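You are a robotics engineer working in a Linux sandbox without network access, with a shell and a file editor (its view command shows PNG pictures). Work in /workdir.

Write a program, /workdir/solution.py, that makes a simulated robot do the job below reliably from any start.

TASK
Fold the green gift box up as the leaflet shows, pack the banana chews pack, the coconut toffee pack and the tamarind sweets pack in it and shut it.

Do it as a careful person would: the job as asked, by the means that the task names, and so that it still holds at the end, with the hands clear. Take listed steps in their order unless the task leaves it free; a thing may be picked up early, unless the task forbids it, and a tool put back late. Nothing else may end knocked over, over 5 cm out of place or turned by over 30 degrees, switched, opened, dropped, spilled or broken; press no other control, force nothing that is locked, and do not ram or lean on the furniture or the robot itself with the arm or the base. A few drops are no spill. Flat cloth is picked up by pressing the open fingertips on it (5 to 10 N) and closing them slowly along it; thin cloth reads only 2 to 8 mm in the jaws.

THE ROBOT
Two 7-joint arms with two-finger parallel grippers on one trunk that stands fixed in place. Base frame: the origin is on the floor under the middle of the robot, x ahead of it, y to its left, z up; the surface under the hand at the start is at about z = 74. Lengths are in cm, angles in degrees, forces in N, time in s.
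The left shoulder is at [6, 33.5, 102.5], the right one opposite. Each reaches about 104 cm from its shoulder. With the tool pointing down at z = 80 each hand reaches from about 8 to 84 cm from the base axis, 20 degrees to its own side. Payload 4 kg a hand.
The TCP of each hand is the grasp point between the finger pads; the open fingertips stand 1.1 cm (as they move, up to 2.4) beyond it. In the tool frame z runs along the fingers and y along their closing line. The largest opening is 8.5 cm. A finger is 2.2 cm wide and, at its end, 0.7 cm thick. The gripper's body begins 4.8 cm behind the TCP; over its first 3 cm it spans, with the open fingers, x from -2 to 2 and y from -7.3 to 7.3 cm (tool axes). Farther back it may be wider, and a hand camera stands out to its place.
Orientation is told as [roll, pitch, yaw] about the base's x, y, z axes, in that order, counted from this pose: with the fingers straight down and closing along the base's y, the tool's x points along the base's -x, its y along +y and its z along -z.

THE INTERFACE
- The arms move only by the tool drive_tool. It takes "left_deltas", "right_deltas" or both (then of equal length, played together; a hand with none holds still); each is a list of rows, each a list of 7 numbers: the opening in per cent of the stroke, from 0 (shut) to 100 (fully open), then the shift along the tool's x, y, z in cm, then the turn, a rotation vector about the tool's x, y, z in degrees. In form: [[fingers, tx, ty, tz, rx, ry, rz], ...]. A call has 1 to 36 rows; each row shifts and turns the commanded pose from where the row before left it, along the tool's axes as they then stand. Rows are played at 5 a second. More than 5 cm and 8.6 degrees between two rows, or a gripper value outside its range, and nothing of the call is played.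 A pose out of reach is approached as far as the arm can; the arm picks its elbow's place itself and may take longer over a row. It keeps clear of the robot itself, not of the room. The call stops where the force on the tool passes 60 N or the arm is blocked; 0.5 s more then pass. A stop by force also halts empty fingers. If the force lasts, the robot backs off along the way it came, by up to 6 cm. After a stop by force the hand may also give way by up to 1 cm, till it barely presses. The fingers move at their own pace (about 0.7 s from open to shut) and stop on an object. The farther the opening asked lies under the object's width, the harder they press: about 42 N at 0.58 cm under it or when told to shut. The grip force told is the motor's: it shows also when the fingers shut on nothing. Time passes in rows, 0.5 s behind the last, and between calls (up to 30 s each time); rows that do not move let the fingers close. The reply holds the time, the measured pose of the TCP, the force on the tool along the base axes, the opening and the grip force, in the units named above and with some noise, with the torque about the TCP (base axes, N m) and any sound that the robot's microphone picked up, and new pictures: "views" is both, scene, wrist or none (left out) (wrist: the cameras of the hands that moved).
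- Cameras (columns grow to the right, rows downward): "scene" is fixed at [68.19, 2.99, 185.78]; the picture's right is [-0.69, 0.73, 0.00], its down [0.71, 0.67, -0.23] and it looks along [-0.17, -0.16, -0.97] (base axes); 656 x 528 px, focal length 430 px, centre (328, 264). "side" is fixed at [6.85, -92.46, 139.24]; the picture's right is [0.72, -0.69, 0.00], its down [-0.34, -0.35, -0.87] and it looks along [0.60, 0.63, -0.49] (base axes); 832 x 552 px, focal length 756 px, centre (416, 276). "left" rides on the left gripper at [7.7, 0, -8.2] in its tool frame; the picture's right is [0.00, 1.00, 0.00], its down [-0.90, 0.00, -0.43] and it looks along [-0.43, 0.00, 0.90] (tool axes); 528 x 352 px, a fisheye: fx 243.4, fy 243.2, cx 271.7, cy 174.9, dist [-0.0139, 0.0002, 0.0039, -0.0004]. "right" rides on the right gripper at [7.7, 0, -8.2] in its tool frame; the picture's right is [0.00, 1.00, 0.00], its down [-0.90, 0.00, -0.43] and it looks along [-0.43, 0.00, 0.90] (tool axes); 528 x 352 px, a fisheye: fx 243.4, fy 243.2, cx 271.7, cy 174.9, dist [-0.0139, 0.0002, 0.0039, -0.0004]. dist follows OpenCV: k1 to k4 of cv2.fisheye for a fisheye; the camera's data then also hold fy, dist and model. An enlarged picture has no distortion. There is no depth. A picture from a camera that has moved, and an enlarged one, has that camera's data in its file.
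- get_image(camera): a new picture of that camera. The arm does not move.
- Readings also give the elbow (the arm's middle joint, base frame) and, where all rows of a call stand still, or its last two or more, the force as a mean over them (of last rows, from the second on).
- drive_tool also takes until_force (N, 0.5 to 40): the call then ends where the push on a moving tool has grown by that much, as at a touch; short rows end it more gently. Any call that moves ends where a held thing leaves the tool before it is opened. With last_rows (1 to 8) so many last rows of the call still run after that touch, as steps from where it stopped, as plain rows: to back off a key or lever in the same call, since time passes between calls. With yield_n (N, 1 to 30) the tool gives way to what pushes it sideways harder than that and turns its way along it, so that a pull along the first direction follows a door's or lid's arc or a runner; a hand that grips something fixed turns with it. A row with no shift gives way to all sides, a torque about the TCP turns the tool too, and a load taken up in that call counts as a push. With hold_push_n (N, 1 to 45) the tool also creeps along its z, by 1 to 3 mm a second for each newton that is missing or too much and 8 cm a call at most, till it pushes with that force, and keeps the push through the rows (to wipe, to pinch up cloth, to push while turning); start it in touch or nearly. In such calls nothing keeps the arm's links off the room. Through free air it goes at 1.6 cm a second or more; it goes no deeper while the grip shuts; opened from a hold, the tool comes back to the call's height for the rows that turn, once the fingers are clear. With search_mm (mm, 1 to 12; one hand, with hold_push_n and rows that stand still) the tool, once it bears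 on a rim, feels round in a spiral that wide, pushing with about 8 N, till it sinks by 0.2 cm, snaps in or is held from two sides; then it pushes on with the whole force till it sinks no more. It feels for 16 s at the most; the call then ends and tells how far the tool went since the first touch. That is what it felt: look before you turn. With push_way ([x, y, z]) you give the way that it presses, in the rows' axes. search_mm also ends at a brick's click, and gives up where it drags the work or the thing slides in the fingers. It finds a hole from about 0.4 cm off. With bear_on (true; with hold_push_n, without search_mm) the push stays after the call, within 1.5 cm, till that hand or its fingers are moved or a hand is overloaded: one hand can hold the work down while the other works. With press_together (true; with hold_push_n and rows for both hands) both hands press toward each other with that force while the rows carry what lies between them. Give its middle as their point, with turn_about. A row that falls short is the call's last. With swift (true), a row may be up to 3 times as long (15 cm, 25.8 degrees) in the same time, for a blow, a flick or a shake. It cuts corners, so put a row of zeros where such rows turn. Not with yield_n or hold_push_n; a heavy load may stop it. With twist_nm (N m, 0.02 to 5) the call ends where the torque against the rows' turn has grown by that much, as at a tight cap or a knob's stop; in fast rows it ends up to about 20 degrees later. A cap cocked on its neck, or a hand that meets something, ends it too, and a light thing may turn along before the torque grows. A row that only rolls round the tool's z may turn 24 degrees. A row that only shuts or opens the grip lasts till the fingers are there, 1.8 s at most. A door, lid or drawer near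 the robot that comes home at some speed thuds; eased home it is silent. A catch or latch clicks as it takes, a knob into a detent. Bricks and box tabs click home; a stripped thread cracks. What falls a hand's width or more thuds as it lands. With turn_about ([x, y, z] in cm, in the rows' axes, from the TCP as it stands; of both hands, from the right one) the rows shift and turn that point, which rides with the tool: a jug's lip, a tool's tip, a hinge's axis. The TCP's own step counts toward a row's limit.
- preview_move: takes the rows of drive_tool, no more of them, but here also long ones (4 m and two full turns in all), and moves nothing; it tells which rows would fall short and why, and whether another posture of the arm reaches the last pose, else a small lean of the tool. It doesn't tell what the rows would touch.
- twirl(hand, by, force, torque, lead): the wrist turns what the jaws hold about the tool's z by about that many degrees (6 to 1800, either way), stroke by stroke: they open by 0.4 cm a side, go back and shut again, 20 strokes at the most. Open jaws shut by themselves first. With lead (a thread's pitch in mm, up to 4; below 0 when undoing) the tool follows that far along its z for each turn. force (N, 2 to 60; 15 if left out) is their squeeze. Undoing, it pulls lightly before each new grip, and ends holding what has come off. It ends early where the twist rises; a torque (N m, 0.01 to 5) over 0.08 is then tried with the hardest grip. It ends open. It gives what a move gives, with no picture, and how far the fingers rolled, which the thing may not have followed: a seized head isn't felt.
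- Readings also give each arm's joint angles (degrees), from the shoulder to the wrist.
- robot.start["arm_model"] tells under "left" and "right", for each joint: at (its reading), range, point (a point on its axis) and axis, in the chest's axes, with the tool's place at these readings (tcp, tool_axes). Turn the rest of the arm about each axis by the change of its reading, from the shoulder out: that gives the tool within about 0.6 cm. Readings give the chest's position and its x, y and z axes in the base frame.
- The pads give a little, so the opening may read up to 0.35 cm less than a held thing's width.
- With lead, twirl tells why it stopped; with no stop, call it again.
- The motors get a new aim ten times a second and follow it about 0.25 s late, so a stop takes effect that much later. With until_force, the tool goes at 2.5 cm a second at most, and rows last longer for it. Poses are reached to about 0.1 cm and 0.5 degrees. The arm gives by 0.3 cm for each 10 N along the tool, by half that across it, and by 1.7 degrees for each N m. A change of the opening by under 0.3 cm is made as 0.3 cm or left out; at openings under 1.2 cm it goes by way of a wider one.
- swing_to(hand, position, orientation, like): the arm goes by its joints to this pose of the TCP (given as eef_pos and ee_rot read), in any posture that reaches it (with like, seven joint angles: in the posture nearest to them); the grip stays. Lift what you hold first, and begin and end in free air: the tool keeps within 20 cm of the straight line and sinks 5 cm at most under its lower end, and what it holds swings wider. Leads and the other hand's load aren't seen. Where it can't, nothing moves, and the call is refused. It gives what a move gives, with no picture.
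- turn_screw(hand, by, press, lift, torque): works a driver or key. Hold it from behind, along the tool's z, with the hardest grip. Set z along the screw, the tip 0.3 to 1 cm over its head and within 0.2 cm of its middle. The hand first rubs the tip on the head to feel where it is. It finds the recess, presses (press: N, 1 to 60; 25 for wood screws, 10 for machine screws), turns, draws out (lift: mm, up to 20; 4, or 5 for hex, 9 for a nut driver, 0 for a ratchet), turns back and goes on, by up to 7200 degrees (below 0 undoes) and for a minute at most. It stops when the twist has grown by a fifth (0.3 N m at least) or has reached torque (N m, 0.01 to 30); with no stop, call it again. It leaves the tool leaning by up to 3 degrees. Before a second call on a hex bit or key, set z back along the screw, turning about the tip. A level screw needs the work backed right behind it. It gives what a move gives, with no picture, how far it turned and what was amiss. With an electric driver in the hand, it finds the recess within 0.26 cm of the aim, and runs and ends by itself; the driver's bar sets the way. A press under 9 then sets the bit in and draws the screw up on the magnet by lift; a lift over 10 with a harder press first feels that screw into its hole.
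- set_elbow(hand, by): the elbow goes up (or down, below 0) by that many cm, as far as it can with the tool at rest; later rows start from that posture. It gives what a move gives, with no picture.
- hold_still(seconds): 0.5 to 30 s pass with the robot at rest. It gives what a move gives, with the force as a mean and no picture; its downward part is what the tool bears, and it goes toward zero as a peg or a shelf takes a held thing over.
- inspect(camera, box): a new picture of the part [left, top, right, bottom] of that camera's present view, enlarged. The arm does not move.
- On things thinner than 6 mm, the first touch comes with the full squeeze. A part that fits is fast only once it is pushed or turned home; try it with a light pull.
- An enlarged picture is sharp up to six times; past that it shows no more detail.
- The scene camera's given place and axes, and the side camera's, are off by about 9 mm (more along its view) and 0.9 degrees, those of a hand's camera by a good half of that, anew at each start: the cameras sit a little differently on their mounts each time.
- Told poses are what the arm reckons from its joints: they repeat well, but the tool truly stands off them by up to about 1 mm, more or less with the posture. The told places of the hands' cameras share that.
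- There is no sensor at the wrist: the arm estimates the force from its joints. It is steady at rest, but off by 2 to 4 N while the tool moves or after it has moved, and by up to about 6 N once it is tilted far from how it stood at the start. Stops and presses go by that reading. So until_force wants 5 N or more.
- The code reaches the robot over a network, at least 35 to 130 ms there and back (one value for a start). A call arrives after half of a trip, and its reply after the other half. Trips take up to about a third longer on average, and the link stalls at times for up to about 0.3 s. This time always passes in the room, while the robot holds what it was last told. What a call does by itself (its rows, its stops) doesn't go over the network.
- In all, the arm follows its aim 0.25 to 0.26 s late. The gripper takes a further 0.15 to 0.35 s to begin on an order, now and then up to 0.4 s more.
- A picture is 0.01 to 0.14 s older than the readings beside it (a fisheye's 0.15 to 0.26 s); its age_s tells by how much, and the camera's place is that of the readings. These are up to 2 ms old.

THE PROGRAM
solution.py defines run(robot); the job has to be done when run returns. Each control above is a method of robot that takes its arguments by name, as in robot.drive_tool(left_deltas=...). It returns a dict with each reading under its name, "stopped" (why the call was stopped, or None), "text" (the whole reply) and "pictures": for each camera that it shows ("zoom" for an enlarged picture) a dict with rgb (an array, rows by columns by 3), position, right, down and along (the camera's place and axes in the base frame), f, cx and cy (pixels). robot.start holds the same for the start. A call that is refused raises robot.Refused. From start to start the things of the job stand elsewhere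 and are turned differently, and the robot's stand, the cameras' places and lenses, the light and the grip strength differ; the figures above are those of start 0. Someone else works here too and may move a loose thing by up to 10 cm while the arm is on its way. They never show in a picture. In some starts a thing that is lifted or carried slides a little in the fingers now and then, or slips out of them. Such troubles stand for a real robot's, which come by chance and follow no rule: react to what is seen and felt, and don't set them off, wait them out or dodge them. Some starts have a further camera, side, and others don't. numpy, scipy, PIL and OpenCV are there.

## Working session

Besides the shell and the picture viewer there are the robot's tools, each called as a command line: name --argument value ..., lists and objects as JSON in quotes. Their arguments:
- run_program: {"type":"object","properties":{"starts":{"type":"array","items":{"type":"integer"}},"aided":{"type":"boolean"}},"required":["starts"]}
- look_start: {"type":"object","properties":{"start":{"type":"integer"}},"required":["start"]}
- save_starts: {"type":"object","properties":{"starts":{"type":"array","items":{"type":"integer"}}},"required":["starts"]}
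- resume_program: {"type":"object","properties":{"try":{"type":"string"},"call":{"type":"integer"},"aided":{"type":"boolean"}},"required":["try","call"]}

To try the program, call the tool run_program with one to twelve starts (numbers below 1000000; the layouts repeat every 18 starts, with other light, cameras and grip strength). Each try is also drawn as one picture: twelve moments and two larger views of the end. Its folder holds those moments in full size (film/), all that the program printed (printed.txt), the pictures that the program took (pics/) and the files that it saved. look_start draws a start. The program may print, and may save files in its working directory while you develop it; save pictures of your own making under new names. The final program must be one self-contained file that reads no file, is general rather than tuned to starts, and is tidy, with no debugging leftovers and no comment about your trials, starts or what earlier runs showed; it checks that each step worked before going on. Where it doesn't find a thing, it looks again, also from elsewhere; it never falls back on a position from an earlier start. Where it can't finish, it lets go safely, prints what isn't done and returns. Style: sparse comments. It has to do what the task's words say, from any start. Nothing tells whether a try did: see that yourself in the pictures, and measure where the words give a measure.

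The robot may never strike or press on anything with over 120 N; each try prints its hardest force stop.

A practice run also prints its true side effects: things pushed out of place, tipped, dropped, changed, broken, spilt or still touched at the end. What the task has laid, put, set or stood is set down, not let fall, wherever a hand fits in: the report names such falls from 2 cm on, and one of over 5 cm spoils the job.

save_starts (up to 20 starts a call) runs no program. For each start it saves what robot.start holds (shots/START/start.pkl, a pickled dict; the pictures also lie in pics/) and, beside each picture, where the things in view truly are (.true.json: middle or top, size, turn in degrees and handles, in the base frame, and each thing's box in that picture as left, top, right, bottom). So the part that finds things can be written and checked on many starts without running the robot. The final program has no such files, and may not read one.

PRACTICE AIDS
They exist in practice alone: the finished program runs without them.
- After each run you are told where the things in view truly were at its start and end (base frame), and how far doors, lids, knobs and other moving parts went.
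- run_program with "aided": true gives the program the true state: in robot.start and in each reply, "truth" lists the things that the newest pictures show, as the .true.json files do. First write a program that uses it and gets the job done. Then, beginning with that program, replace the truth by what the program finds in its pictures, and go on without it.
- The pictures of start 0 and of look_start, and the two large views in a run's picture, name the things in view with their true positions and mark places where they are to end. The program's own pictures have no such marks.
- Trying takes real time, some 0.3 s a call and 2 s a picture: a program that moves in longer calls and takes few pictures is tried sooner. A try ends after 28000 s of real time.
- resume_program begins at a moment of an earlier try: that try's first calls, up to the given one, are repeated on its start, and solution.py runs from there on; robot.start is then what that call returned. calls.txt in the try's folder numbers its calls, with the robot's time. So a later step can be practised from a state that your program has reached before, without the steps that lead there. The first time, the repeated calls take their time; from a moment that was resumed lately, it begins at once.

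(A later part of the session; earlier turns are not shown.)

run_program --starts '[2,6,12,0,1,3,5,7,8,10,11,14]' --aided true

```text
start 2: the program ran to its end; ended at 733 s after 276 calls; force stops 0; side effects: none; picture: runs/049_start2/film.png
truly, at the start (base frame, cm): green gift box middle [51.1, -7.1, 74.1], turned -58.0 degrees; banana chews pack middle [39.6, 31.8, 75.1], turned -110.0 degrees; green gift box inside top [51.4, -6.8, 74.3], turned -58.0 degrees; coconut toffee pack middle [55.1, 26.9, 75.1], turned 166.0 degrees; tamarind sweets pack middle [50.9, -33.8, 75.1], turned -104.0 degrees; green gift box right front ear middle [50.0, -23.7, 74.1], turned to -0.0 degrees (shut 90.0, open 0.0); green gift box right outer wall middle [58.6, -19.0, 74.1], turned to 0.0 degrees (shut 90.0, open 0.0); green gift box right wall top middle [60.5, -22.0, 74.1], turned to 0.0 degrees (shut 90.0, open 0.0); green gift box front wall middle [42.7, -12.3, 74.1], turned to 0.0 degrees (shut 90.0, open 0.0); green gift box left back ear middle [52.2, 9.6, 74.1], turned to 0.0 degrees (shut 90.0, open 0.0); green gift box right inner wall middle [62.4, -25.0, 74.1], turned to 0.0 degrees (shut 90.0, open 0.0); green gift box left lid wing middle [61.4, 13.7, 74.1], turned to 0.0 degrees (shut 90.0, open 0.0); green gift box left inner wall middle [39.8, 10.9, 74.1], turned to 0.0 degrees (shut 90.0, open 0.0); green gift box left wall top middle [41.7, 7.9, 74.1], turned to 0.0 degrees (shut 90.0, open 0.0); green gift box left outer wall middle [43.6, 4.9, 74.1], turned to 0.0 degrees (shut 90.0, open 0.0); green gift box right back ear middle [66.5, -13.3, 74.1], turned to 0.0 degrees (shut 90.0, open 0.0)
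truly, at the end (base frame, cm): green gift box middle [51.1, 11.7, 74.1], turned -92.0 degrees; banana chews pack middle [34.7, 38.0, 75.1], turned 180.0 degrees; green gift box inside top [51.5, 11.6, 74.3], turned -92.0 degrees; coconut toffee pack middle [63.7, 38.0, 75.1], turned 180.0 degrees; tamarind sweets pack middle [51.3, -34.0, 75.1], turned -180.0 degrees; green gift box right lid wing middle [58.6, 1.8, 87.6], turned to 92.3 degrees (shut 90.0, open 0.0); green gift box left lid wing middle [59.3, 20.9, 87.6], turned to 93.1 degrees (shut 90.0, open 0.0); green gift box right wall top middle [50.7, 1.1, 80.7], turned to 86.0 degrees (shut 90.0, open 0.0); green gift box left wall top middle [51.5, 22.2, 80.7], turned to 89.7 degrees (shut 90.0, open 0.0); green gift box tuck flap middle [61.9, 11.3, 93.9], turned to 77.6 degrees (shut 90.0, open 0.0); green gift box right outer wall middle [50.7, 0.8, 77.4], turned to 89.6 degrees (shut 90.0, open 0.0); green gift box right front ear middle [47.1, 1.3, 77.3], turned to 89.6 degrees (shut 90.0, open 0.0); green gift box left outer wall middle [51.5, 22.5, 77.4], turned to 89.6 degrees (shut 90.0, open 0.0); green gift box left front ear middle [47.9, 22.3, 77.3], turned to 89.6 degrees (shut 90.0, open 0.0); green gift box right inner wall middle [50.8, 1.5, 77.5], turned to 93.3 degrees (shut 90.0, open 0.0); green gift box left inner wall middle [51.5, 21.8, 77.5], turned to 89.7 degrees (shut 90.0, open 0.0)
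truly, parts that move: green gift box right front ear turns from 90 (shut) to 0 (open) degrees: -0 at the start, -34.4 to 155.1 on the way, 89.6 at the end; green gift box right outer wall turns from 90 (shut) to 0 (open) degrees: 0 at the start, -0.1 to 90.5 on the way, 89.6 at the end; green gift box right wall top turns from 90 (shut) to 0 (open) degrees: 0 at the start, 0 to 90.3 on the way, 86 at the end; green gift box front wall turns from 90 (shut) to 0 (open) degrees: 0 at the start, 0 to 148.1 on the way, 89.9 at the end; green gift box left back ear turns from 90 (shut) to 0 (open) degrees: 0 at the start, -49.1 to 150.7 on the way, 89.6 at the end; green gift box right inner wall turns from 90 (shut) to 0 (open) degrees: 0 at the start, -0.1 to 137.4 on the way, 93.3 at the end; green gift box left lid wing turns from 90 (shut) to 0 (open) degrees: 0 at the start, -18.7 to 157.9 on the way, 93.1 at the end; green gift box left inner wall turns from 90 (shut) to 0 (open) degrees: 0 at the start, 0 to 131.4 on the way, 89.7 at the end

start 6: the program ran to its end; ended at 931 s after 381 calls; force stops 0; side effects: none; picture: runs/049_start6/film.png
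truly, at the start (base frame, cm): green gift box middle [52.9, -6.1, 74.1], turned -68.0 degrees; banana chews pack middle [85.6, 28.4, 75.1], turned -44.0 degrees; green gift box inside top [53.2, -5.9, 74.3], turned -68.0 degrees; coconut toffee pack middle [67.6, 26.4, 75.1], turned -129.0 degrees; tamarind sweets pack middle [65.1, -38.9, 75.1], turned -15.0 degrees; green gift box left inner wall middle [44.8, 13.6, 74.1], turned to 0.0 degrees (shut 90.0, open 0.0); green gift box left back ear middle [56.7, 10.1, 74.1], turned to 0.0 degrees (shut 90.0, open 0.0); green gift box left wall top middle [46.1, 10.3, 74.1], turned to 0.0 degrees (shut 90.0, open 0.0); green gift box left outer wall middle [47.5, 7.0, 74.1], turned to 0.0 degrees (shut 90.0, open 0.0); green gift box left lid wing middle [66.5, 12.7, 74.1], turned to 0.0 degrees (shut 90.0, open 0.0); green gift box right front ear middle [49.0, -22.2, 74.1], turned to -0.0 degrees (shut 90.0, open 0.0); green gift box left front ear middle [38.7, 2.7, 74.1], turned to -0.0 degrees (shut 90.0, open 0.0); green gift box right wall top middle [59.6, -22.4, 74.1], turned to 0.0 degrees (shut 90.0, open 0.0); green gift box right outer wall middle [58.2, -19.1, 74.1], turned to 0.0 degrees (shut 90.0, open 0.0); green gift box right inner wall middle [61.0, -25.7, 74.1], turned to 0.0 degrees (shut 90.0, open 0.0); green gift box back wall middle [62.0, -2.3, 74.1], turned to -0.0 degrees (shut 90.0, open 0.0)
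truly, at the end (base frame, cm): green gift box middle [55.0, 9.5, 74.1], turned -94.0 degrees; banana chews pack middle [56.0, 15.8, 75.4], turned -3.0 degrees; green gift box inside top [55.4, 9.5, 74.3], turned -94.0 degrees; coconut toffee pack middle [55.1, 3.2, 75.4], turned 175.0 degrees; tamarind sweets pack middle [55.6, 9.5, 75.4], turned -4.0 degrees; green gift box left lid wing middle [63.4, 18.6, 87.6], turned to 91.7 degrees (shut 90.0, open 0.0); green gift box right lid wing middle [61.9, -0.5, 87.6], turned to 95.4 degrees (shut 90.0, open 0.0); green gift box left wall top middle [55.8, 20.0, 80.6], turned to 91.7 degrees (shut 90.0, open 0.0); green gift box right wall top middle [54.2, -0.9, 80.7], turned to 85.3 degrees (shut 90.0, open 0.0); green gift box tuck flap middle [65.6, 8.7, 94.0], turned to 76.8 degrees (shut 90.0, open 0.0); green gift box left outer wall middle [55.8, 20.4, 77.4], turned to 89.6 degrees (shut 90.0, open 0.0); green gift box left front ear middle [52.2, 20.3, 77.3], turned to 89.6 degrees (shut 90.0, open 0.0); green gift box right front ear middle [50.5, -0.7, 77.3], turned to 89.6 degrees (shut 90.0, open 0.0); green gift box right outer wall middle [54.2, -1.3, 77.4], turned to 89.6 degrees (shut 90.0, open 0.0); green gift box right inner wall middle [54.2, -0.6, 77.5], turned to 94.0 degrees (shut 90.0, open 0.0); green gift box left inner wall middle [55.8, 19.7, 77.4], turned to 87.6 degrees (shut 90.0, open 0.0)
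truly, parts that move: green gift box left inner wall turns from 90 (shut) to 0 (open) degrees: 0 at the start, 0 to 130.8 on the way, 87.6 at the end; green gift box left back ear turns from 90 (shut) to 0 (open) degrees: 0 at the start, -27.9 to 149.4 on the way, 89.6 at the end; green gift box left wall top turns from 90 (shut) to 0 (open) degrees: 0 at the start, -0.1 to 93.4 on the way, 91.7 at the end; green gift box left outer wall turns from 90 (shut) to 0 (open) degrees: 0 at the start, 0 to 90.5 on the way, 89.6 at the end; green gift box left lid wing turns from 90 (shut) to 0 (open) degrees: 0 at the start, -18.6 to 155.6 on the way, 91.7 at the end; green gift box right front ear turns from 90 (shut) to 0 (open) degrees: -0 at the start, -33.9 to 154.2 on the way, 89.6 at the end; green gift box left front ear turns from 90 (shut) to 0 (open) degrees: -0 at the start, -31.5 to 154.3 on the way, 89.6 at the end; green gift box right wall top turns from 90 (shut) to 0 (open) degrees: 0 at the start, 0 to 88.2 on the way, 85.3 at the end

start 12: the program ran to its end; ended at 930 s after 396 calls; force stops 0; side effects: none; picture: runs/049_start12/film.png
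truly, at the start (base frame, cm): green gift box middle [48.5, -6.4, 74.1], turned 150.0 degrees; banana chews pack middle [36.1, 22.0, 75.1], turned 22.0 degrees; green gift box inside top [48.3, -6.7, 74.3], turned 150.0 degrees; coconut toffee pack middle [54.2, 37.4, 75.1], turned 18.0 degrees; tamarind sweets pack middle [49.3, -42.4, 75.1], turned -149.0 degrees; green gift box right front ear middle [41.9, 8.9, 74.1], turned to -0.0 degrees (shut 90.0, open 0.0); green gift box front wall middle [53.5, 2.2, 74.1], turned to 0.0 degrees (shut 90.0, open 0.0); green gift box left lid wing middle [49.0, -29.6, 74.1], turned to 0.0 degrees (shut 90.0, open 0.0); green gift box left back ear middle [55.2, -21.6, 74.1], turned to 0.0 degrees (shut 90.0, open 0.0); green gift box lid middle [38.6, -23.3, 74.1], turned to 0.0 degrees (shut 90.0, open 0.0); green gift box back wall middle [43.5, -14.9, 74.1], turned to -0.0 degrees (shut 90.0, open 0.0); green gift box tuck flap middle [33.8, -31.4, 74.1], turned to -0.0 degrees (shut 90.0, open 0.0); green gift box right outer wall middle [36.4, 0.8, 74.1], turned to 0.0 degrees (shut 90.0, open 0.0); green gift box left outer wall middle [60.7, -13.5, 74.1], turned to 0.0 degrees (shut 90.0, open 0.0); green gift box right wall top middle [33.3, 2.6, 74.1], turned to 0.0 degrees (shut 90.0, open 0.0); green gift box left wall top middle [63.8, -15.3, 74.1], turned to 0.0 degrees (shut 90.0, open 0.0)
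truly, at the end (base frame, cm): green gift box middle [50.7, 10.9, 74.1], turned -92.0 degrees; banana chews pack middle [51.2, 16.7, 75.4], turned -1.0 degrees; green gift box inside top [51.1, 10.8, 74.3], turned -92.0 degrees; coconut toffee pack middle [60.1, 41.0, 75.1], turned 1.0 degrees; tamarind sweets pack middle [49.3, -42.4, 75.1], turned -149.0 degrees; green gift box left lid wing middle [58.6, 20.2, 87.7], turned to 91.4 degrees (shut 90.0, open 0.0); green gift box right lid wing middle [57.9, 1.1, 87.7], turned to 94.6 degrees (shut 90.0, open 0.0); green gift box left wall top middle [51.1, 21.4, 80.6], turned to 91.7 degrees (shut 90.0, open 0.0); green gift box tuck flap middle [61.1, 10.5, 94.1], turned to 75.9 degrees (shut 90.0, open 0.0); green gift box right wall top middle [50.3, 0.3, 80.7], turned to 86.1 degrees (shut 90.0, open 0.0); green gift box left outer wall middle [51.1, 21.7, 77.4], turned to 89.6 degrees (shut 90.0, open 0.0); green gift box left front ear middle [47.4, 21.5, 77.2], turned to 89.6 degrees (shut 90.0, open 0.0); green gift box right outer wall middle [50.3, 0.0, 77.4], turned to 89.6 degrees (shut 90.0, open 0.0); green gift box left inner wall middle [51.0, 21.0, 77.4], turned to 87.6 degrees (shut 90.0, open 0.0); green gift box right front ear middle [46.7, 0.5, 77.2], turned to 89.6 degrees (shut 90.0, open 0.0); green gift box right inner wall middle [50.3, 0.7, 77.5], turned to 93.3 degrees (shut 90.0, open 0.0)
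truly, parts that move: green gift box right front ear turns from 90 (shut) to 0 (open) degrees: -0 at the start, -34 to 154.5 on the way, 89.6 at the end; green gift box front wall turns from 90 (shut) to 0 (open) degrees: 0 at the start, 0 to 147.9 on the way, 90.5 at the end; green gift box left lid wing turns from 90 (shut) to 0 (open) degrees: 0 at the start, -19.2 to 155.8 on the way, 91.4 at the end; green gift box left back ear turns from 90 (shut) to 0 (open) degrees: 0 at the start, -51.7 to 151.9 on the way, 89.6 at the end; green gift box lid turns from 90 (shut) to 0 (open) degrees: 0 at the start, -50.9 to 0.1 on the way, -27.2 at the end; green gift box back wall turns from 90 (shut) to 0 (open) degrees: -0 at the start, -0 to 152.9 on the way, 89.8 at the end; green gift box tuck flap turns from 90 (shut) to 0 (open) degrees: -0 at the start, -0 to 133.5 on the way, 75.9 at the end; green gift box right outer wall turns from 90 (shut) to 0 (open) degrees: 0 at the start, -0.1 to 90.5 on the way, 89.6 at the end

start 0: the program ran to its end; ended at 863 s after 354 calls; force stops 0; side effects: none; picture: runs/049_start0/film.png
truly, at the start (base frame, cm): green gift box middle [60.1, -3.7, 74.1], turned -122.0 degrees; banana chews pack middle [42.5, 9.1, 75.1], turned 123.0 degrees; green gift box inside top [60.4, -3.9, 74.3], turned -122.0 degrees; coconut toffee pack middle [59.3, 21.5, 75.1], turned -168.0 degrees; tamarind sweets pack middle [57.4, -33.4, 75.1], turned -169.0 degrees; green gift box left front ear middle [58.8, 12.9, 74.1], turned to -0.0 degrees (shut 90.0, open 0.0); green gift box front wall middle [51.7, 1.4, 74.1], turned to 0.0 degrees (shut 90.0, open 0.0); green gift box left outer wall middle [67.5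, 8.3, 74.1], turned to 0.0 degrees (shut 90.0, open 0.0); green gift box left wall top middle [69.4, 11.3, 74.1], turned to 0.0 degrees (shut 90.0, open 0.0); green gift box left inner wall middle [71.2, 14.3, 74.1], turned to 0.0 degrees (shut 90.0, open 0.0); green gift box right front ear middle [44.7, -10.1, 74.1], turned to -0.0 degrees (shut 90.0, open 0.0); green gift box left back ear middle [75.5, 2.6, 74.1], turned to 0.0 degrees (shut 90.0, open 0.0); green gift box right wall top middle [50.8, -18.8, 74.1], turned to 0.0 degrees (shut 90.0, open 0.0); green gift box right inner wall middle [49.0, -21.8, 74.1], turned to 0.0 degrees (shut 90.0, open 0.0); green gift box right outer wall middle [52.7, -15.7, 74.1], turned to 0.0 degrees (shut 90.0, open 0.0); green gift box back wall middle [68.6, -8.9, 74.1], turned to -0.0 degrees (shut 90.0, open 0.0)
truly, at the end (base frame, cm): green gift box middle [50.9, 11.2, 74.1], turned -90.0 degrees; banana chews pack middle [51.4, 17.2, 75.4], turned -179.0 degrees; green gift box inside top [51.3, 11.2, 74.3], turned -90.0 degrees; coconut toffee pack middle [63.9, 38.1, 75.1], turned 179.0 degrees; tamarind sweets pack middle [57.4, -33.4, 75.1], turned -169.0 degrees; green gift box right lid wing middle [58.7, 1.6, 87.6], turned to 93.7 degrees (shut 90.0, open 0.0); green gift box left lid wing middle [58.8, 20.6, 87.6], turned to 95.4 degrees (shut 90.0, open 0.0); green gift box right wall top middle [50.9, 0.7, 80.7], turned to 86.5 degrees (shut 90.0, open 0.0); green gift box left wall top middle [51.0, 21.7, 80.6], turned to 92.0 degrees (shut 90.0, open 0.0); green gift box tuck flap middle [61.7, 11.1, 94.0], turned to 76.9 degrees (shut 90.0, open 0.0); green gift box right outer wall middle [50.9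, 0.4, 77.4], turned to 89.6 degrees (shut 90.0, open 0.0); green gift box left outer wall middle [51.0, 22.1, 77.4], turned to 89.6 degrees (shut 90.0, open 0.0); green gift box right front ear middle [47.2, 0.7, 77.2], turned to 89.6 degrees (shut 90.0, open 0.0); green gift box left front ear middle [47.4, 21.8, 77.2], turned to 89.6 degrees (shut 90.0, open 0.0); green gift box right inner wall middle [50.9, 1.1, 77.5], turned to 92.8 degrees (shut 90.0, open 0.0); green gift box left inner wall middle [51.0, 21.4, 77.4], turned to 87.3 degrees (shut 90.0, open 0.0)
truly, parts that move: green gift box left front ear turns from 90 (shut) to 0 (open) degrees: -0 at the start, -33.7 to 154 on the way, 89.6 at the end; green gift box front wall turns from 90 (shut) to 0 (open) degrees: 0 at the start, 0 to 148.3 on the way, 90.5 at the end; green gift box left outer wall turns from 90 (shut) to 0 (open) degrees: 0 at the start, -0.1 to 90.5 on the way, 89.6 at the end; green gift box left wall top turns from 90 (shut) to 0 (open) degrees: 0 at the start, 0 to 94.2 on the way, 92 at the end; green gift box left inner wall turns from 90 (shut) to 0 (open) degrees: 0 at the start, 0 to 135 on the way, 87.3 at the end; green gift box right front ear turns from 90 (shut) to 0 (open) degrees: -0 at the start, -34.2 to 153.5 on the way, 89.6 at the end; green gift box left back ear turns from 90 (shut) to 0 (open) degrees: 0 at the start, -51.6 to 150.8 on the way, 89.6 at the end; green gift box right wall top turns from 90 (shut) to 0 (open) degrees: 0 at the start, 0 to 89.6 on the way, 86.5 at the end

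start 1: the program ran to its end; ended at 806 s after 309 calls; force stops 0; side effects: none; picture: runs/049_start1/film.png
truly, at the start (base frame, cm): green gift box middle [43.2, 10.0, 74.1], turned -98.0 degrees; banana chews pack middle [37.1, 46.8, 75.1], turned 105.0 degrees; green gift box inside top [43.6, 9.9, 74.3], turned -98.0 degrees; coconut toffee pack middle [64.1, 25.0, 75.1], turned 10.0 degrees; tamarind sweets pack middle [50.2, -31.1, 75.1], turned -107.0 degrees; green gift box right back ear middle [51.0, -4.7, 74.1], turned to 0.0 degrees (shut 90.0, open 0.0); green gift box right lid wing middle [61.1, -4.8, 74.1], turned to 0.0 degrees (shut 90.0, open 0.0); green gift box left wall top middle [45.7, 27.5, 74.1], turned to 0.0 degrees (shut 90.0, open 0.0); green gift box left inner wall middle [46.2, 31.0, 74.1], turned to 0.0 degrees (shut 90.0, open 0.0); green gift box left outer wall middle [45.2, 24.0, 74.1], turned to 0.0 degrees (shut 90.0, open 0.0); green gift box right wall top middle [40.7, -7.5, 74.1], turned to 0.0 degrees (shut 90.0, open 0.0); green gift box right inner wall middle [40.2, -11.0, 74.1], turned to 0.0 degrees (shut 90.0, open 0.0); green gift box right outer wall middle [41.2, -4.0, 74.1], turned to 0.0 degrees (shut 90.0, open 0.0); green gift box left back ear middle [54.8, 22.0, 74.1], turned to 0.0 degrees (shut 90.0, open 0.0); green gift box left front ear middle [35.4, 24.7, 74.1], turned to -0.0 degrees (shut 90.0, open 0.0); green gift box back wall middle [53.0, 8.6, 74.1], turned to -0.0 degrees (shut 90.0, open 0.0)
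truly, at the end (base frame, cm): green gift box middle [50.4, 12.5, 74.1], turned -91.0 degrees; banana chews pack middle [51.0, 18.8, 75.4], turned 0.0 degrees; green gift box inside top [50.8, 12.4, 74.3], turned -91.0 degrees; coconut toffee pack middle [51.0, 6.1, 75.4], turned -2.0 degrees; tamarind sweets pack middle [51.0, 12.4, 75.4], turned -1.0 degrees; green gift box left wall top middle [50.6, 23.0, 80.6], turned to 92.4 degrees (shut 90.0, open 0.0); green gift box right wall top middle [50.2, 1.9, 80.7], turned to 87.2 degrees (shut 90.0, open 0.0); green gift box right front ear middle [46.5, 2.0, 77.3], turned to 89.6 degrees (shut 90.0, open 0.0); green gift box left front ear middle [47.0, 23.0, 77.3], turned to 89.6 degrees (shut 90.0, open 0.0); green gift box left outer wall middle [50.7, 23.3, 77.4], turned to 89.6 degrees (shut 90.0, open 0.0); green gift box right outer wall middle [50.2, 1.6, 77.4], turned to 89.6 degrees (shut 90.0, open 0.0); green gift box left lid wing middle [50.6, 22.0, 78.0], turned to 93.6 degrees (shut 90.0, open 0.0); green gift box right lid wing middle [50.2, 2.9, 78.0], turned to 92.5 degrees (shut 90.0, open 0.0); green gift box right inner wall middle [50.2, 2.3, 77.5], turned to 92.1 degrees (shut 90.0, open 0.0); green gift box left inner wall middle [50.6, 22.6, 77.4], turned to 87.0 degrees (shut 90.0, open 0.0); green gift box left back ear middle [54.2, 22.9, 77.2], turned to 89.6 degrees (shut 90.0, open 0.0)
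truly, parts that move: green gift box right back ear turns from 90 (shut) to 0 (open) degrees: 0 at the start, -21.3 to 149.2 on the way, 89.6 at the end; green gift box right lid wing turns from 90 (shut) to 0 (open) degrees: 0 at the start, -0.1 to 157 on the way, 92.5 at the end; green gift box left wall top turns from 90 (shut) to 0 (open) degrees: 0 at the start, -0.2 to 94 on the way, 92.4 at the end; green gift box left inner wall turns from 90 (shut) to 0 (open) degrees: 0 at the start, 0 to 134.2 on the way, 87 at the end; green gift box left outer wall turns from 90 (shut) to 0 (open) degrees: 0 at the start, -0.1 to 90.5 on the way, 89.6 at the end; green gift box right wall top turns from 90 (shut) to 0 (open) degrees: 0 at the start, 0 to 90.4 on the way, 87.2 at the end; green gift box right inner wall turns from 90 (shut) to 0 (open) degrees: 0 at the start, 0 to 137.1 on the way, 92.1 at the end; green gift box right outer wall turns from 90 (shut) to 0 (open) degrees: 0 at the start, -0.1 to 90.5 on the way, 89.6 at the end

start 3: the program ran to its end; ended at 791 s after 278 calls; force stops 0; side effects: none; picture: runs/049_start3/film.png
truly, at the start (base frame, cm): green gift box middle [46.9, 12.5, 74.1], turned -109.0 degrees; banana chews pack middle [39.3, 41.0, 75.1], turned -31.0 degrees; green gift box inside top [47.2, 12.3, 74.3], turned -109.0 degrees; coconut toffee pack middle [51.3, 49.0, 75.1], turned 54.0 degrees; tamarind sweets pack middle [41.3, -27.9, 75.1], turned -39.0 degrees; green gift box right front ear middle [33.2, 2.9, 74.1], turned to -0.0 degrees (shut 90.0, open 0.0); green gift box right outer wall middle [42.2, -0.8, 74.1], turned to 0.0 degrees (shut 90.0, open 0.0); green gift box right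 wall top middle [41.1, -4.2, 74.1], turned to 0.0 degrees (shut 90.0, open 0.0); green gift box right inner wall middle [39.9, -7.6, 74.1], turned to 0.0 degrees (shut 90.0, open 0.0); green gift box front wall middle [37.5, 15.7, 74.1], turned to 0.0 degrees (shut 90.0, open 0.0); green gift box right back ear middle [51.7, -3.5, 74.1], turned to 0.0 degrees (shut 90.0, open 0.0); green gift box back wall middle [56.2, 9.2, 74.1], turned to -0.0 degrees (shut 90.0, open 0.0); green gift box left inner wall middle [53.8, 32.5, 74.1], turned to 0.0 degrees (shut 90.0, open 0.0); green gift box left front ear middle [42.0, 28.4, 74.1], turned to -0.0 degrees (shut 90.0, open 0.0); green gift box left wall top middle [52.6, 29.2, 74.1], turned to 0.0 degrees (shut 90.0, open 0.0); green gift box right lid wing middle [61.6, -5.5, 74.1], turned to 0.0 degrees (shut 90.0, open 0.0)
truly, at the end (base frame, cm): green gift box middle [59.3, 44.5, 74.1], turned -159.0 degrees; banana chews pack middle [38.5, 46.6, 75.1], turned 45.0 degrees; green gift box inside top [59.4, 44.1, 74.3], turned -159.0 degrees; coconut toffee pack middle [52.1, 52.8, 75.1], turned 14.0 degrees; tamarind sweets pack middle [41.3, -27.9, 75.1], turned -39.0 degrees; green gift box right lid wing middle [50.6, 37.5, 86.9], turned to 67.5 degrees (shut 90.0, open 0.0); green gift box tuck flap middle [60.8, 40.7, 96.3], turned to 1.3 degrees (shut 90.0, open 0.0); green gift box right wall top middle [49.5, 40.7, 80.6], turned to 93.7 degrees (shut 90.0, open 0.0); green gift box lid middle [61.3, 39.3, 87.1], turned to 8.1 degrees (shut 90.0, open 0.0); green gift box right back ear middle [50.8, 37.3, 77.2], turned to 89.6 degrees (shut 90.0, open 0.0); green gift box right outer wall middle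 [49.2, 40.6, 77.4], turned to 89.6 degrees (shut 90.0, open 0.0); green gift box right inner wall middle [49.8, 40.8, 77.4], turned to 85.6 degrees (shut 90.0, open 0.0); green gift box right front ear middle [48.2, 44.1, 77.3], turned to 89.6 degrees (shut 90.0, open 0.0); green gift box back wall middle [61.7, 38.3, 77.4], turned to 90.8 degrees (shut 90.0, open 0.0); green gift box left lid wing middle [69.1, 44.9, 86.8], turned to 99.7 degrees (shut 90.0, open 0.0); green gift box front wall middle [56.9, 50.7, 77.4], turned to 89.8 degrees (shut 90.0, open 0.0)
truly, parts that move: green gift box right front ear turns from 90 (shut) to 0 (open) degrees: -0 at the start, -33.5 to 155.3 on the way, 89.6 at the end; green gift box right outer wall turns from 90 (shut) to 0 (open) degrees: 0 at the start, -0.1 to 90.5 on the way, 89.6 at the end; green gift box right wall top turns from 90 (shut) to 0 (open) degrees: 0 at the start, 0 to 95.9 on the way, 93.7 at the end; green gift box right inner wall turns from 90 (shut) to 0 (open) degrees: 0 at the start, 0 to 135.6 on the way, 85.6 at the end; green gift box front wall turns from 90 (shut) to 0 (open) degrees: 0 at the start, 0 to 146 on the way, 89.8 at the end; green gift box right back ear turns from 90 (shut) to 0 (open) degrees: 0 at the start, -11.2 to 149.8 on the way, 89.6 at the end; green gift box back wall turns from 90 (shut) to 0 (open) degrees: -0 at the start, -0 to 145.2 on the way, 90.8 at the end; green gift box left inner wall turns from 90 (shut) to 0 (open) degrees: 0 at the start, 0 to 131.2 on the way, 90.3 at the end

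start 5: the program ran to its end; ended at 882 s after 338 calls; force stops 0; side effects: none; picture: runs/049_start5/film.png
truly, at the start (base frame, cm): green gift box middle [45.5, 7.4, 74.1], turned -119.0 degrees; banana chews pack middle [41.1, 36.0, 75.1], turned -31.0 degrees; green gift box inside top [45.8, 7.2, 74.3], turned -119.0 degrees; coconut toffee pack middle [62.6, 28.9, 75.1], turned -41.0 degrees; tamarind sweets pack middle [44.5, -29.0, 75.1], turned -115.0 degrees; green gift box right back ear middle [47.5, -9.2, 74.1], turned to 0.0 degrees (shut 90.0, open 0.0); green gift box right outer wall middle [38.7, -5.0, 74.1], turned to 0.0 degrees (shut 90.0, open 0.0); green gift box right wall top middle [36.9, -8.1, 74.1], turned to 0.0 degrees (shut 90.0, open 0.0); green gift box left front ear middle [43.5, 23.9, 74.1], turned to -0.0 degrees (shut 90.0, open 0.0); green gift box right inner wall middle [35.2, -11.2, 74.1], turned to 0.0 degrees (shut 90.0, open 0.0); green gift box back wall middle [54.2, 2.5, 74.1], turned to -0.0 degrees (shut 90.0, open 0.0); green gift box left wall top middle [54.1, 22.8, 74.1], turned to -0.0 degrees (shut 90.0, open 0.0); green gift box left inner wall middle [55.8, 25.9, 74.1], turned to 0.0 degrees (shut 90.0, open 0.0); green gift box right lid wing middle [56.9, -12.8, 74.1], turned to 0.0 degrees (shut 90.0, open 0.0); green gift box left outer wall middle [52.3, 19.7, 74.1], turned to -0.0 degrees (shut 90.0, open 0.0); green gift box right front ear middle [30.4, 0.3, 74.1], turned to -0.0 degrees (shut 90.0, open 0.0)
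truly, at the end (base frame, cm): green gift box middle [49.3, 10.9, 74.1], turned -92.0 degrees; banana chews pack middle [50.0, 17.4, 75.4], turned -1.0 degrees; green gift box inside top [49.7, 10.9, 74.3], turned -92.0 degrees; coconut toffee pack middle [49.8, 4.5, 75.4], turned -2.0 degrees; tamarind sweets pack middle [50.1, 10.9, 75.4], turned -2.0 degrees; green gift box right wall top middle [49.0, 0.4, 80.7], turned to 86.2 degrees (shut 90.0, open 0.0); green gift box left wall top middle [49.5, 21.5, 80.7], turned to 88.6 degrees (shut 90.0, open 0.0); green gift box right front ear middle [45.3, 0.5, 77.3], turned to 89.6 degrees (shut 90.0, open 0.0); green gift box right outer wall middle [49.0, 0.1, 77.4], turned to 89.6 degrees (shut 90.0, open 0.0); green gift box left front ear middle [45.8, 21.5, 77.3], turned to 89.6 degrees (shut 90.0, open 0.0); green gift box left outer wall middle [49.5, 21.8, 77.4], turned to 89.6 degrees (shut 90.0, open 0.0); green gift box right inner wall middle [49.0, 0.8, 77.5], turned to 93.1 degrees (shut 90.0, open 0.0); green gift box right lid wing middle [49.0, 1.4, 78.0], turned to 93.9 degrees (shut 90.0, open 0.0); green gift box left lid wing middle [49.5, 20.5, 78.0], turned to 92.2 degrees (shut 90.0, open 0.0); green gift box left inner wall middle [49.5, 21.1, 77.5], turned to 90.8 degrees (shut 90.0, open 0.0); green gift box right back ear middle [52.6, 0.3, 77.2], turned to 89.6 degrees (shut 90.0, open 0.0)
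truly, parts that move: green gift box right back ear turns from 90 (shut) to 0 (open) degrees: 0 at the start, -13.5 to 149.7 on the way, 89.6 at the end; green gift box right outer wall turns from 90 (shut) to 0 (open) degrees: 0 at the start, -0.1 to 90.5 on the way, 89.6 at the end; green gift box right wall top turns from 90 (shut) to 0 (open) degrees: 0 at the start, 0 to 89.3 on the way, 86.2 at the end; green gift box left front ear turns from 90 (shut) to 0 (open) degrees: -0 at the start, -27.6 to 153.3 on the way, 89.6 at the end; green gift box right inner wall turns from 90 (shut) to 0 (open) degrees: 0 at the start, 0 to 135.2 on the way, 93.1 at the end; green gift box back wall turns from 90 (shut) to 0 (open) degrees: -0 at the start, -0 to 147.1 on the way, 91.2 at the end; green gift box left wall top turns from 90 (shut) to 0 (open) degrees: -0 at the start, -0 to 90.2 on the way, 88.6 at the end; green gift box left inner wall turns from 90 (shut) to 0 (open) degrees: 0 at the start, 0 to 133.2 on the way, 90.8 at the end

start 7: the program ran to its end; ended at 81 s after 30 calls; force stops 1, the hardest at 60 N; side effects: none; picture: runs/049_start7/film.png
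truly, at the start (base frame, cm): green gift box middle [45.3, -4.9, 74.1], turned -76.0 degrees; banana chews pack middle [33.2, 40.1, 75.1], turned 146.0 degrees; green gift box inside top [45.7, -4.8, 74.3], turned -76.0 degrees; coconut toffee pack middle [58.6, 24.6, 75.1], turned -17.0 degrees; tamarind sweets pack middle [30.0, -29.8, 75.1], turned -51.0 degrees; green gift box left back ear middle [51.5, 10.6, 74.1], turned to 0.0 degrees (shut 90.0, open 0.0); green gift box left lid wing middle [61.6, 11.7, 74.1], turned to 0.0 degrees (shut 90.0, open 0.0); green gift box left inner wall middle [40.2, 15.7, 74.1], turned to 0.0 degrees (shut 90.0, open 0.0); green gift box left wall top middle [41.0, 12.3, 74.1], turned to 0.0 degrees (shut 90.0, open 0.0); green gift box left outer wall middle [41.9, 8.8, 74.1], turned to 0.0 degrees (shut 90.0, open 0.0); green gift box right outer wall middle [48.7, -18.5, 74.1], turned to 0.0 degrees (shut 90.0, open 0.0); green gift box right front ear middle [39.1, -20.3, 74.1], turned to -0.0 degrees (shut 90.0, open 0.0); green gift box front wall middle [35.7, -7.2, 74.1], turned to 0.0 degrees (shut 90.0, open 0.0); green gift box right wall top middle [49.6, -22.0, 74.1], turned to 0.0 degrees (shut 90.0, open 0.0); green gift box right back ear middle [58.1, -15.6, 74.1], turned to 0.0 degrees (shut 90.0, open 0.0); green gift box back wall middle [54.9, -2.5, 74.1], turned to -0.0 degrees (shut 90.0, open 0.0)
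truly, at the end (base frame, cm): green gift box middle [46.5, 5.1, 74.2], turned -83.0 degrees; banana chews pack middle [33.2, 40.1, 75.1], turned 146.0 degrees; green gift box inside top [46.9, 5.2, 74.3], turned -83.0 degrees; coconut toffee pack middle [63.9, 38.0, 75.1], turned 0.0 degrees; tamarind sweets pack middle [30.0, -29.8, 75.1], turned -51.0 degrees; green gift box right outer wall middle [48.2, -8.9, 74.2], turned to -0.0 degrees (shut 90.0, open 0.0); green gift box left outer wall middle [44.7, 19.1, 74.2], turned to 0.0 degrees (shut 90.0, open 0.0); green gift box right wall top middle [48.7, -12.4, 74.2], turned to 1.1 degrees (shut 90.0, open 0.0); green gift box right inner wall middle [49.1, -15.9, 74.2], turned to 0.0 degrees (shut 90.0, open 0.0); green gift box left wall top middle [44.2, 22.7, 74.2], turned to 0.2 degrees (shut 90.0, open 0.0); green gift box right front ear middle [38.4, -9.5, 74.2], turned to 0.1 degrees (shut 90.0, open 0.0); green gift box left back ear middle [54.5, 19.7, 74.2], turned to 0.1 degrees (shut 90.0, open 0.0); green gift box right back ear middle [57.8, -7.1, 74.2], turned to 0.1 degrees (shut 90.0, open 0.0); green gift box left front ear middle [35.1, 17.3, 74.2], turned to 0.1 degrees (shut 90.0, open 0.0); green gift box left inner wall middle [43.8, 26.2, 74.2], turned to 0.1 degrees (shut 90.0, open 0.0); green gift box back wall middle [56.3, 6.3, 74.2], turned to -0.0 degrees (shut 90.0, open 0.0)
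truly, parts that move: green gift box left back ear turns from 90 (shut) to 0 (open) degrees: 0 at the start, 0 to 0.1 on the way, 0.1 at the end; green gift box left lid wing turns from 90 (shut) to 0 (open) degrees: 0 at the start, 0 to 0.1 on the way, 0.1 at the end; green gift box left inner wall turns from 90 (shut) to 0 (open) degrees: 0 at the start, 0 to 0.1 on the way, 0.1 at the end; green gift box left wall top turns from 90 (shut) to 0 (open) degrees: 0 at the start, 0 to 0.2 on the way, 0.2 at the end; green gift box left outer wall turns from 90 (shut) to 0 (open) degrees: 0 at the start, 0 to 0 on the way, 0 at the end; green gift box right outer wall turns from 90 (shut) to 0 (open) degrees: 0 at the start, 0 to 0 on the way, -0 at the end; green gift box right front ear turns from 90 (shut) to 0 (open) degrees: -0 at the start, -0 to 0.1 on the way, 0.1 at the end; green gift box front wall turns from 90 (shut) to 0 (open) degrees: 0 at the start, 0 to 0.2 on the way, 0.2 at the end

start 8: the program ran to its end; ended at 932 s after 370 calls; force stops 0; side effects: none; picture: runs/049_start8/film.png
truly, at the start (base frame, cm): green gift box middle [41.0, -9.8, 74.1], turned -67.0 degrees; banana chews pack middle [42.9, 15.8, 75.1], turned -153.0 degrees; green gift box inside top [41.4, -9.6, 74.3], turned -67.0 degrees; coconut toffee pack middle [40.7, 29.7, 75.1], turned -75.0 degrees; tamarind sweets pack middle [37.8, -41.0, 75.1], turned 134.0 degrees; green gift box right wall top middle [48.0, -26.0, 74.1], turned to 0.0 degrees (shut 90.0, open 0.0); green gift box right outer wall middle [46.6, -22.7, 74.1], turned to 0.0 degrees (shut 90.0, open 0.0); green gift box right inner wall middle [49.4, -29.3, 74.1],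 turned to 0.0 degrees (shut 90.0, open 0.0); green gift box right front ear middle [37.3, -26.0, 74.1], turned to -0.0 degrees (shut 90.0, open 0.0); green gift box right back ear middle [55.3, -18.3, 74.1], turned to 0.0 degrees (shut 90.0, open 0.0); green gift box left lid wing middle [54.4, 9.2, 74.1], turned to 0.0 degrees (shut 90.0, open 0.0); green gift box left back ear middle [44.6, 6.5, 74.1], turned to 0.0 degrees (shut 90.0, open 0.0); green gift box front wall middle [31.9, -13.7, 74.1], turned to 0.0 degrees (shut 90.0, open 0.0); green gift box back wall middle [50.1, -5.9, 74.1], turned to -0.0 degrees (shut 90.0, open 0.0); green gift box right lid wing middle [64.0, -13.1, 74.1], turned to 0.0 degrees (shut 90.0, open 0.0); green gift box lid middle [59.0, -2.0, 74.1], turned to 0.0 degrees (shut 90.0, open 0.0)
truly, at the end (base frame, cm): green gift box middle [52.3, 12.0, 74.1], turned -97.0 degrees; banana chews pack middle [53.2, 18.2, 75.4], turned 175.0 degrees; green gift box inside top [52.7, 11.9, 74.3], turned -97.0 degrees; coconut toffee pack middle [36.1, 36.9, 75.1], turned 0.0 degrees; tamarind sweets pack middle [37.8, -41.0, 75.1], turned 134.0 degrees; green gift box right lid wing middle [59.1, 1.5, 87.6], turned to 91.0 degrees (shut 90.0, open 0.0); green gift box left lid wing middle [61.3, 20.7, 87.6], turned to 89.3 degrees (shut 90.0, open 0.0); green gift box right wall top middle [51.1, 1.5, 80.7], turned to 86.1 degrees (shut 90.0, open 0.0); green gift box left wall top middle [53.5, 22.4, 80.6], turned to 91.6 degrees (shut 90.0, open 0.0); green gift box tuck flap middle [63.3, 10.7, 93.9], turned to 76.7 degrees (shut 90.0, open 0.0); green gift box right outer wall middle [51.0, 1.2, 77.4], turned to 89.6 degrees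 (shut 90.0, open 0.0); green gift box right front ear middle [47.5, 1.9, 77.2], turned to 89.6 degrees (shut 90.0, open 0.0); green gift box right inner wall middle [51.1, 1.9, 77.5], turned to 93.3 degrees (shut 90.0, open 0.0); green gift box left outer wall middle [53.5, 22.7, 77.4], turned to 89.6 degrees (shut 90.0, open 0.0); green gift box left front ear middle [49.9, 22.8, 77.2], turned to 89.6 degrees (shut 90.0, open 0.0); green gift box left inner wall middle [53.5, 22.0, 77.4], turned to 87.8 degrees (shut 90.0, open 0.0)
truly, parts that move: green gift box right wall top turns from 90 (shut) to 0 (open) degrees: 0 at the start, 0 to 89.2 on the way, 86.1 at the end; green gift box right outer wall turns from 90 (shut) to 0 (open) degrees: 0 at the start, -0.1 to 90.5 on the way, 89.6 at the end; green gift box right inner wall turns from 90 (shut) to 0 (open) degrees: 0 at the start, -0.1 to 138.3 on the way, 93.3 at the end; green gift box right front ear turns from 90 (shut) to 0 (open) degrees: -0 at the start, -33.8 to 153.5 on the way, 89.6 at the end; green gift box right back ear turns from 90 (shut) to 0 (open) degrees: 0 at the start, -25.4 to 151.8 on the way, 89.6 at the end; green gift box left lid wing turns from 90 (shut) to 0 (open) degrees: 0 at the start, -18.7 to 157.8 on the way, 89.3 at the end; green gift box left back ear turns from 90 (shut) to 0 (open) degrees: 0 at the start, -47.2 to 149.6 on the way, 89.6 at the end; green gift box front wall turns from 90 (shut) to 0 (open) degrees: 0 at the start, 0 to 148.3 on the way, 90.5 at the end

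start 10: the program ran to its end; ended at 824 s after 326 calls; force stops 0; side effects: none; picture: runs/049_start10/film.png
truly, at the start (base frame, cm): green gift box middle [54.3, -1.7, 74.1], turned -64.0 degrees; banana chews pack middle [43.7, 37.8, 75.1], turned -18.0 degrees; green gift box inside top [54.6, -1.5, 74.3], turned -64.0 degrees; coconut toffee pack middle [60.4, 30.8, 75.1], turned 94.0 degrees; tamarind sweets pack middle [56.9, -35.1, 75.1], turned -130.0 degrees; green gift box right front ear middle [51.4, -18.1, 74.1], turned to -0.0 degrees (shut 90.0, open 0.0); green gift box right outer wall middle [60.5, -14.4, 74.1], turned to 0.0 degrees (shut 90.0, open 0.0); green gift box left back ear middle [57.1, 14.7, 74.1], turned to 0.0 degrees (shut 90.0, open 0.0); green gift box left inner wall middle [44.9, 17.3, 74.1], turned to 0.0 degrees (shut 90.0, open 0.0); green gift box right wall top middle [62.1, -17.6, 74.1], turned to 0.0 degrees (shut 90.0, open 0.0); green gift box front wall middle [45.4, -6.1, 74.1], turned to 0.0 degrees (shut 90.0, open 0.0); green gift box left lid wing middle [66.7, 17.9, 74.1], turned to 0.0 degrees (shut 90.0, open 0.0); green gift box left wall top middle [46.5, 14.2, 74.1], turned to 0.0 degrees (shut 90.0, open 0.0); green gift box right inner wall middle [63.6, -20.7, 74.1], turned to 0.0 degrees (shut 90.0, open 0.0); green gift box left outer wall middle [48.1, 11.0, 74.1], turned to 0.0 degrees (shut 90.0, open 0.0); green gift box right back ear middle [69.0, -9.5, 74.1], turned to 0.0 degrees (shut 90.0, open 0.0)
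truly, at the end (base frame, cm): green gift box middle [50.9, 11.7, 74.1], turned -90.0 degrees; banana chews pack middle [51.7, 18.4, 75.4], turned 1.0 degrees; green gift box inside top [51.3, 11.7, 74.3], turned -90.0 degrees; coconut toffee pack middle [51.6, 5.2, 75.4], turned 180.0 degrees; tamarind sweets pack middle [51.4, 11.7, 75.4], turned 0.0 degrees; green gift box right wall top middle [50.9, 1.2, 80.7], turned to 83.1 degrees (shut 90.0, open 0.0); green gift box left wall top middle [51.0, 22.2, 80.6], turned to 90.8 degrees (shut 90.0, open 0.0); green gift box right front ear middle [47.2, 1.2, 77.3], turned to 89.6 degrees (shut 90.0, open 0.0); green gift box right outer wall middle [50.9, 0.8, 77.4], turned to 89.6 degrees (shut 90.0, open 0.0); green gift box left front ear middle [47.3, 22.2, 77.3], turned to 89.6 degrees (shut 90.0, open 0.0); green gift box left outer wall middle [51.0, 22.5, 77.4], turned to 89.6 degrees (shut 90.0, open 0.0); green gift box right lid wing middle [50.9, 2.1, 78.0], turned to 91.5 degrees (shut 90.0, open 0.0); green gift box right inner wall middle [50.9, 1.6, 77.5], turned to 96.2 degrees (shut 90.0, open 0.0); green gift box left lid wing middle [51.0, 21.3, 78.0], turned to 93.0 degrees (shut 90.0, open 0.0); green gift box left inner wall middle [51.0, 21.8, 77.4], turned to 88.5 degrees (shut 90.0, open 0.0); green gift box right back ear middle [54.5, 1.2, 77.2], turned to 89.6 degrees (shut 90.0, open 0.0)
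truly, parts that move: green gift box right front ear turns from 90 (shut) to 0 (open) degrees: -0 at the start, -34.6 to 153.5 on the way, 89.6 at the end; green gift box right outer wall turns from 90 (shut) to 0 (open) degrees: 0 at the start, -0.1 to 90.5 on the way, 89.6 at the end; green gift box left back ear turns from 90 (shut) to 0 (open) degrees: 0 at the start, -44.4 to 148.6 on the way, 89.6 at the end; green gift box left inner wall turns from 90 (shut) to 0 (open) degrees: 0 at the start, 0 to 134 on the way, 88.5 at the end; green gift box right wall top turns from 90 (shut) to 0 (open) degrees: 0 at the start, 0 to 86.4 on the way, 83.1 at the end; green gift box front wall turns from 90 (shut) to 0 (open) degrees: 0 at the start, 0 to 148.2 on the way, 89.2 at the end; green gift box left lid wing turns from 90 (shut) to 0 (open) degrees: 0 at the start, -18.3 to 157.8 on the way, 93 at the end; green gift box left wall top turns from 90 (shut) to 0 (open) degrees: 0 at the start, 0 to 93 on the way, 90.8 at the end

start 11: the program ran to its end; ended at 109 s after 37 calls; force stops 1, the hardest at 60 N; side effects: none; picture: runs/049_start11/film.png
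truly, at the start (base frame, cm): green gift box middle [38.7, -5.4, 74.1], turned -61.0 degrees; banana chews pack middle [39.4, 36.7, 75.1], turned -71.0 degrees; green gift box inside top [39.0, -5.2, 74.3], turned -61.0 degrees; coconut toffee pack middle [54.7, 29.1, 75.1], turned 88.0 degrees; tamarind sweets pack middle [33.3, -32.9, 75.1], turned 151.0 degrees; green gift box right back ear middle [53.8, -12.4, 74.1], turned to 0.0 degrees (shut 90.0, open 0.0); green gift box right outer wall middle [45.5, -17.7, 74.1], turned to 0.0 degrees (shut 90.0, open 0.0); green gift box right wall top middle [47.2, -20.9, 74.1], turned to 0.0 degrees (shut 90.0, open 0.0); green gift box right lid wing middle [61.9, -6.4, 74.1], turned to 0.0 degrees (shut 90.0, open 0.0); green gift box right inner wall middle [49.0, -23.9, 74.1], turned to 0.0 degrees (shut 90.0, open 0.0); green gift box back wall middle [47.3, -0.6, 74.1], turned to -0.0 degrees (shut 90.0, open 0.0); green gift box lid middle [55.9, 4.1, 74.1], turned to 0.0 degrees (shut 90.0, open 0.0); green gift box right front ear middle [36.7, -21.9, 74.1], turned to -0.0 degrees (shut 90.0, open 0.0); green gift box left lid wing middle [50.1, 14.8, 74.1], turned to 0.0 degrees (shut 90.0, open 0.0); green gift box front wall middle [30.0, -10.2, 74.1], turned to 0.0 degrees (shut 90.0, open 0.0); green gift box tuck flap middle [64.1, 8.7, 74.1], turned to -0.0 degrees (shut 90.0, open 0.0)
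truly, at the end (base frame, cm): green gift box middle [39.0, -4.8, 74.1], turned -62.0 degrees; banana chews pack middle [35.1, 38.0, 75.1], turned 0.0 degrees; green gift box inside top [39.4, -4.7, 74.3], turned -62.0 degrees; coconut toffee pack middle [64.0, 37.9, 75.1], turned 1.0 degrees; tamarind sweets pack middle [33.3, -32.9, 75.1], turned 151.0 degrees; green gift box right front ear middle [36.8, -21.4, 74.2], turned to 0.1 degrees (shut 90.0, open 0.0); green gift box right outer wall middle [45.7, -17.2, 74.1], turned to -0.0 degrees (shut 90.0, open 0.0); green gift box left outer wall middle [32.3, 7.6, 74.2], turned to 0.0 degrees (shut 90.0, open 0.0); green gift box right wall top middle [47.4, -20.4, 74.2], turned to 0.2 degrees (shut 90.0, open 0.0); green gift box left back ear middle [41.2, 11.7, 74.2], turned to 0.0 degrees (shut 90.0, open 0.0); green gift box left wall top middle [30.6, 10.7, 74.2], turned to 0.0 degrees (shut 90.0, open 0.0); green gift box right inner wall middle [49.1, -23.5, 74.2], turned to -0.0 degrees (shut 90.0, open 0.0); green gift box left inner wall middle [28.9, 13.8, 74.2], turned to 0.0 degrees (shut 90.0, open 0.0); green gift box back wall middle [47.7, -0.1, 74.1], turned to -0.0 degrees (shut 90.0, open 0.0); green gift box front wall middle [30.3, -9.5, 74.2], turned to 0.1 degrees (shut 90.0, open 0.0); green gift box left front ear middle [24.0, 2.4, 74.2], turned to 0.0 degrees (shut 90.0, open 0.0)
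truly, parts that move: green gift box right back ear turns from 90 (shut) to 0 (open) degrees: 0 at the start, 0 to 0.1 on the way, 0.1 at the end; green gift box right outer wall turns from 90 (shut) to 0 (open) degrees: 0 at the start, 0 to 0 on the way, -0 at the end; green gift box right wall top turns from 90 (shut) to 0 (open) degrees: 0 at the start, 0 to 0.2 on the way, 0.2 at the end; green gift box right lid wing turns from 90 (shut) to 0 (open) degrees: 0 at the start, 0 to 0 on the way, 0 at the end; green gift box right inner wall turns from 90 (shut) to 0 (open) degrees: 0 at the start, 0 to 0 on the way, -0 at the end; green gift box back wall turns from 90 (shut) to 0 (open) degrees: -0 at the start, -0 to -0 on the way, -0 at the end; green gift box lid turns from 90 (shut) to 0 (open) degrees: 0 at the start, 0 to 0 on the way, 0 at the end; green gift box right front ear turns from 90 (shut) to 0 (open) degrees: -0 at the start, -0 to 0.1 on the way, 0.1 at the end

start 14: the program ran to its end; ended at 902 s after 380 calls; force stops 0; side effects: none; picture: runs/049_start14/film.png
truly, at the start (base frame, cm): green gift box middle [57.8, -11.0, 74.1], turned -91.0 degrees; banana chews pack middle [46.4, 11.7, 75.1], turned 180.0 degrees; green gift box inside top [58.2, -11.0, 74.3], turned -91.0 degrees; coconut toffee pack middle [33.2, 26.9, 75.1], turned -94.0 degrees; tamarind sweets pack middle [51.6, -45.1, 75.1], turned 2.0 degrees; green gift box left inner wall middle [58.0, 10.2, 74.1], turned to 0.0 degrees (shut 90.0, open 0.0); green gift box left wall top middle [58.0, 6.7, 74.1], turned to 0.0 degrees (shut 90.0, open 0.0); green gift box left front ear middle [48.1, 2.6, 74.1], turned to -0.0 degrees (shut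 90.0, open 0.0); green gift box left outer wall middle [57.9, 3.1, 74.1], turned to 0.0 degrees (shut 90.0, open 0.0); green gift box left back ear middle [67.7, 2.4, 74.1], turned to 0.0 degrees (shut 90.0, open 0.0); green gift box right front ear middle [47.9, -24.4, 74.1], turned to -0.0 degrees (shut 90.0, open 0.0); green gift box front wall middle [47.9, -10.9, 74.1], turned to 0.0 degrees (shut 90.0, open 0.0); green gift box right outer wall middle [57.7, -25.1, 74.1], turned to 0.0 degrees (shut 90.0, open 0.0); green gift box right wall top middle [57.6, -28.7, 74.1], turned to 0.0 degrees (shut 90.0, open 0.0); green gift box left lid wing middle [77.7, 0.9, 74.1], turned to 0.0 degrees (shut 90.0, open 0.0); green gift box right inner wall middle [57.6, -32.2, 74.1], turned to 0.0 degrees (shut 90.0, open 0.0)
truly, at the end (base frame, cm): green gift box middle [53.5, 8.2, 74.1], turned -102.0 degrees; banana chews pack middle [55.3, 14.7, 75.4], turned 169.0 degrees; green gift box inside top [53.9, 8.1, 74.3], turned -102.0 degrees; coconut toffee pack middle [52.8, 1.9, 75.4], turned 168.0 degrees; tamarind sweets pack middle [54.1, 8.2, 75.4], turned -12.0 degrees; green gift box right wall top middle [51.4, -2.1, 80.7], turned to 85.2 degrees (shut 90.0, open 0.0); green gift box left wall top middle [55.6, 18.5, 80.6], turned to 92.3 degrees (shut 90.0, open 0.0); green gift box right front ear middle [47.8, -1.4, 77.3], turned to 89.6 degrees (shut 90.0, open 0.0); green gift box left front ear middle [52.0, 19.2, 77.3], turned to 89.6 degrees (shut 90.0, open 0.0); green gift box right outer wall middle [51.3, -2.5, 77.4], turned to 89.6 degrees (shut 90.0, open 0.0); green gift box left outer wall middle [55.7, 18.8, 77.4], turned to 89.6 degrees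 (shut 90.0, open 0.0); green gift box left lid wing middle [55.4, 17.7, 78.0], turned to 89.1 degrees (shut 90.0, open 0.0); green gift box right inner wall middle [51.5, -1.8, 77.5], turned to 94.1 degrees (shut 90.0, open 0.0); green gift box left inner wall middle [55.6, 18.1, 77.4], turned to 87.1 degrees (shut 90.0, open 0.0); green gift box right lid wing middle [51.6, -1.0, 78.0], turned to 97.2 degrees (shut 90.0, open 0.0); green gift box right back ear middle [54.9, -2.8, 77.2], turned to 89.6 degrees (shut 90.0, open 0.0)
truly, parts that move: green gift box left inner wall turns from 90 (shut) to 0 (open) degrees: 0 at the start, 0 to 133.2 on the way, 87.1 at the end; green gift box left wall top turns from 90 (shut) to 0 (open) degrees: 0 at the start, 0 to 94.2 on the way, 92.3 at the end; green gift box left front ear turns from 90 (shut) to 0 (open) degrees: -0 at the start, -30.3 to 154.3 on the way, 89.6 at the end; green gift box left outer wall turns from 90 (shut) to 0 (open) degrees: 0 at the start, -0.1 to 90.5 on the way, 89.6 at the end; green gift box left back ear turns from 90 (shut) to 0 (open) degrees: 0 at the start, -55.5 to 149.2 on the way, 89.6 at the end; green gift box right front ear turns from 90 (shut) to 0 (open) degrees: -0 at the start, -34.6 to 152.8 on the way, 89.6 at the end; green gift box front wall turns from 90 (shut) to 0 (open) degrees: 0 at the start, 0 to 147.6 on the way, 89.2 at the end; green gift box right outer wall turns from 90 (shut) to 0 (open) degrees: 0 at the start, -0.1 to 90.5 on the way, 89.6 at the end
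```

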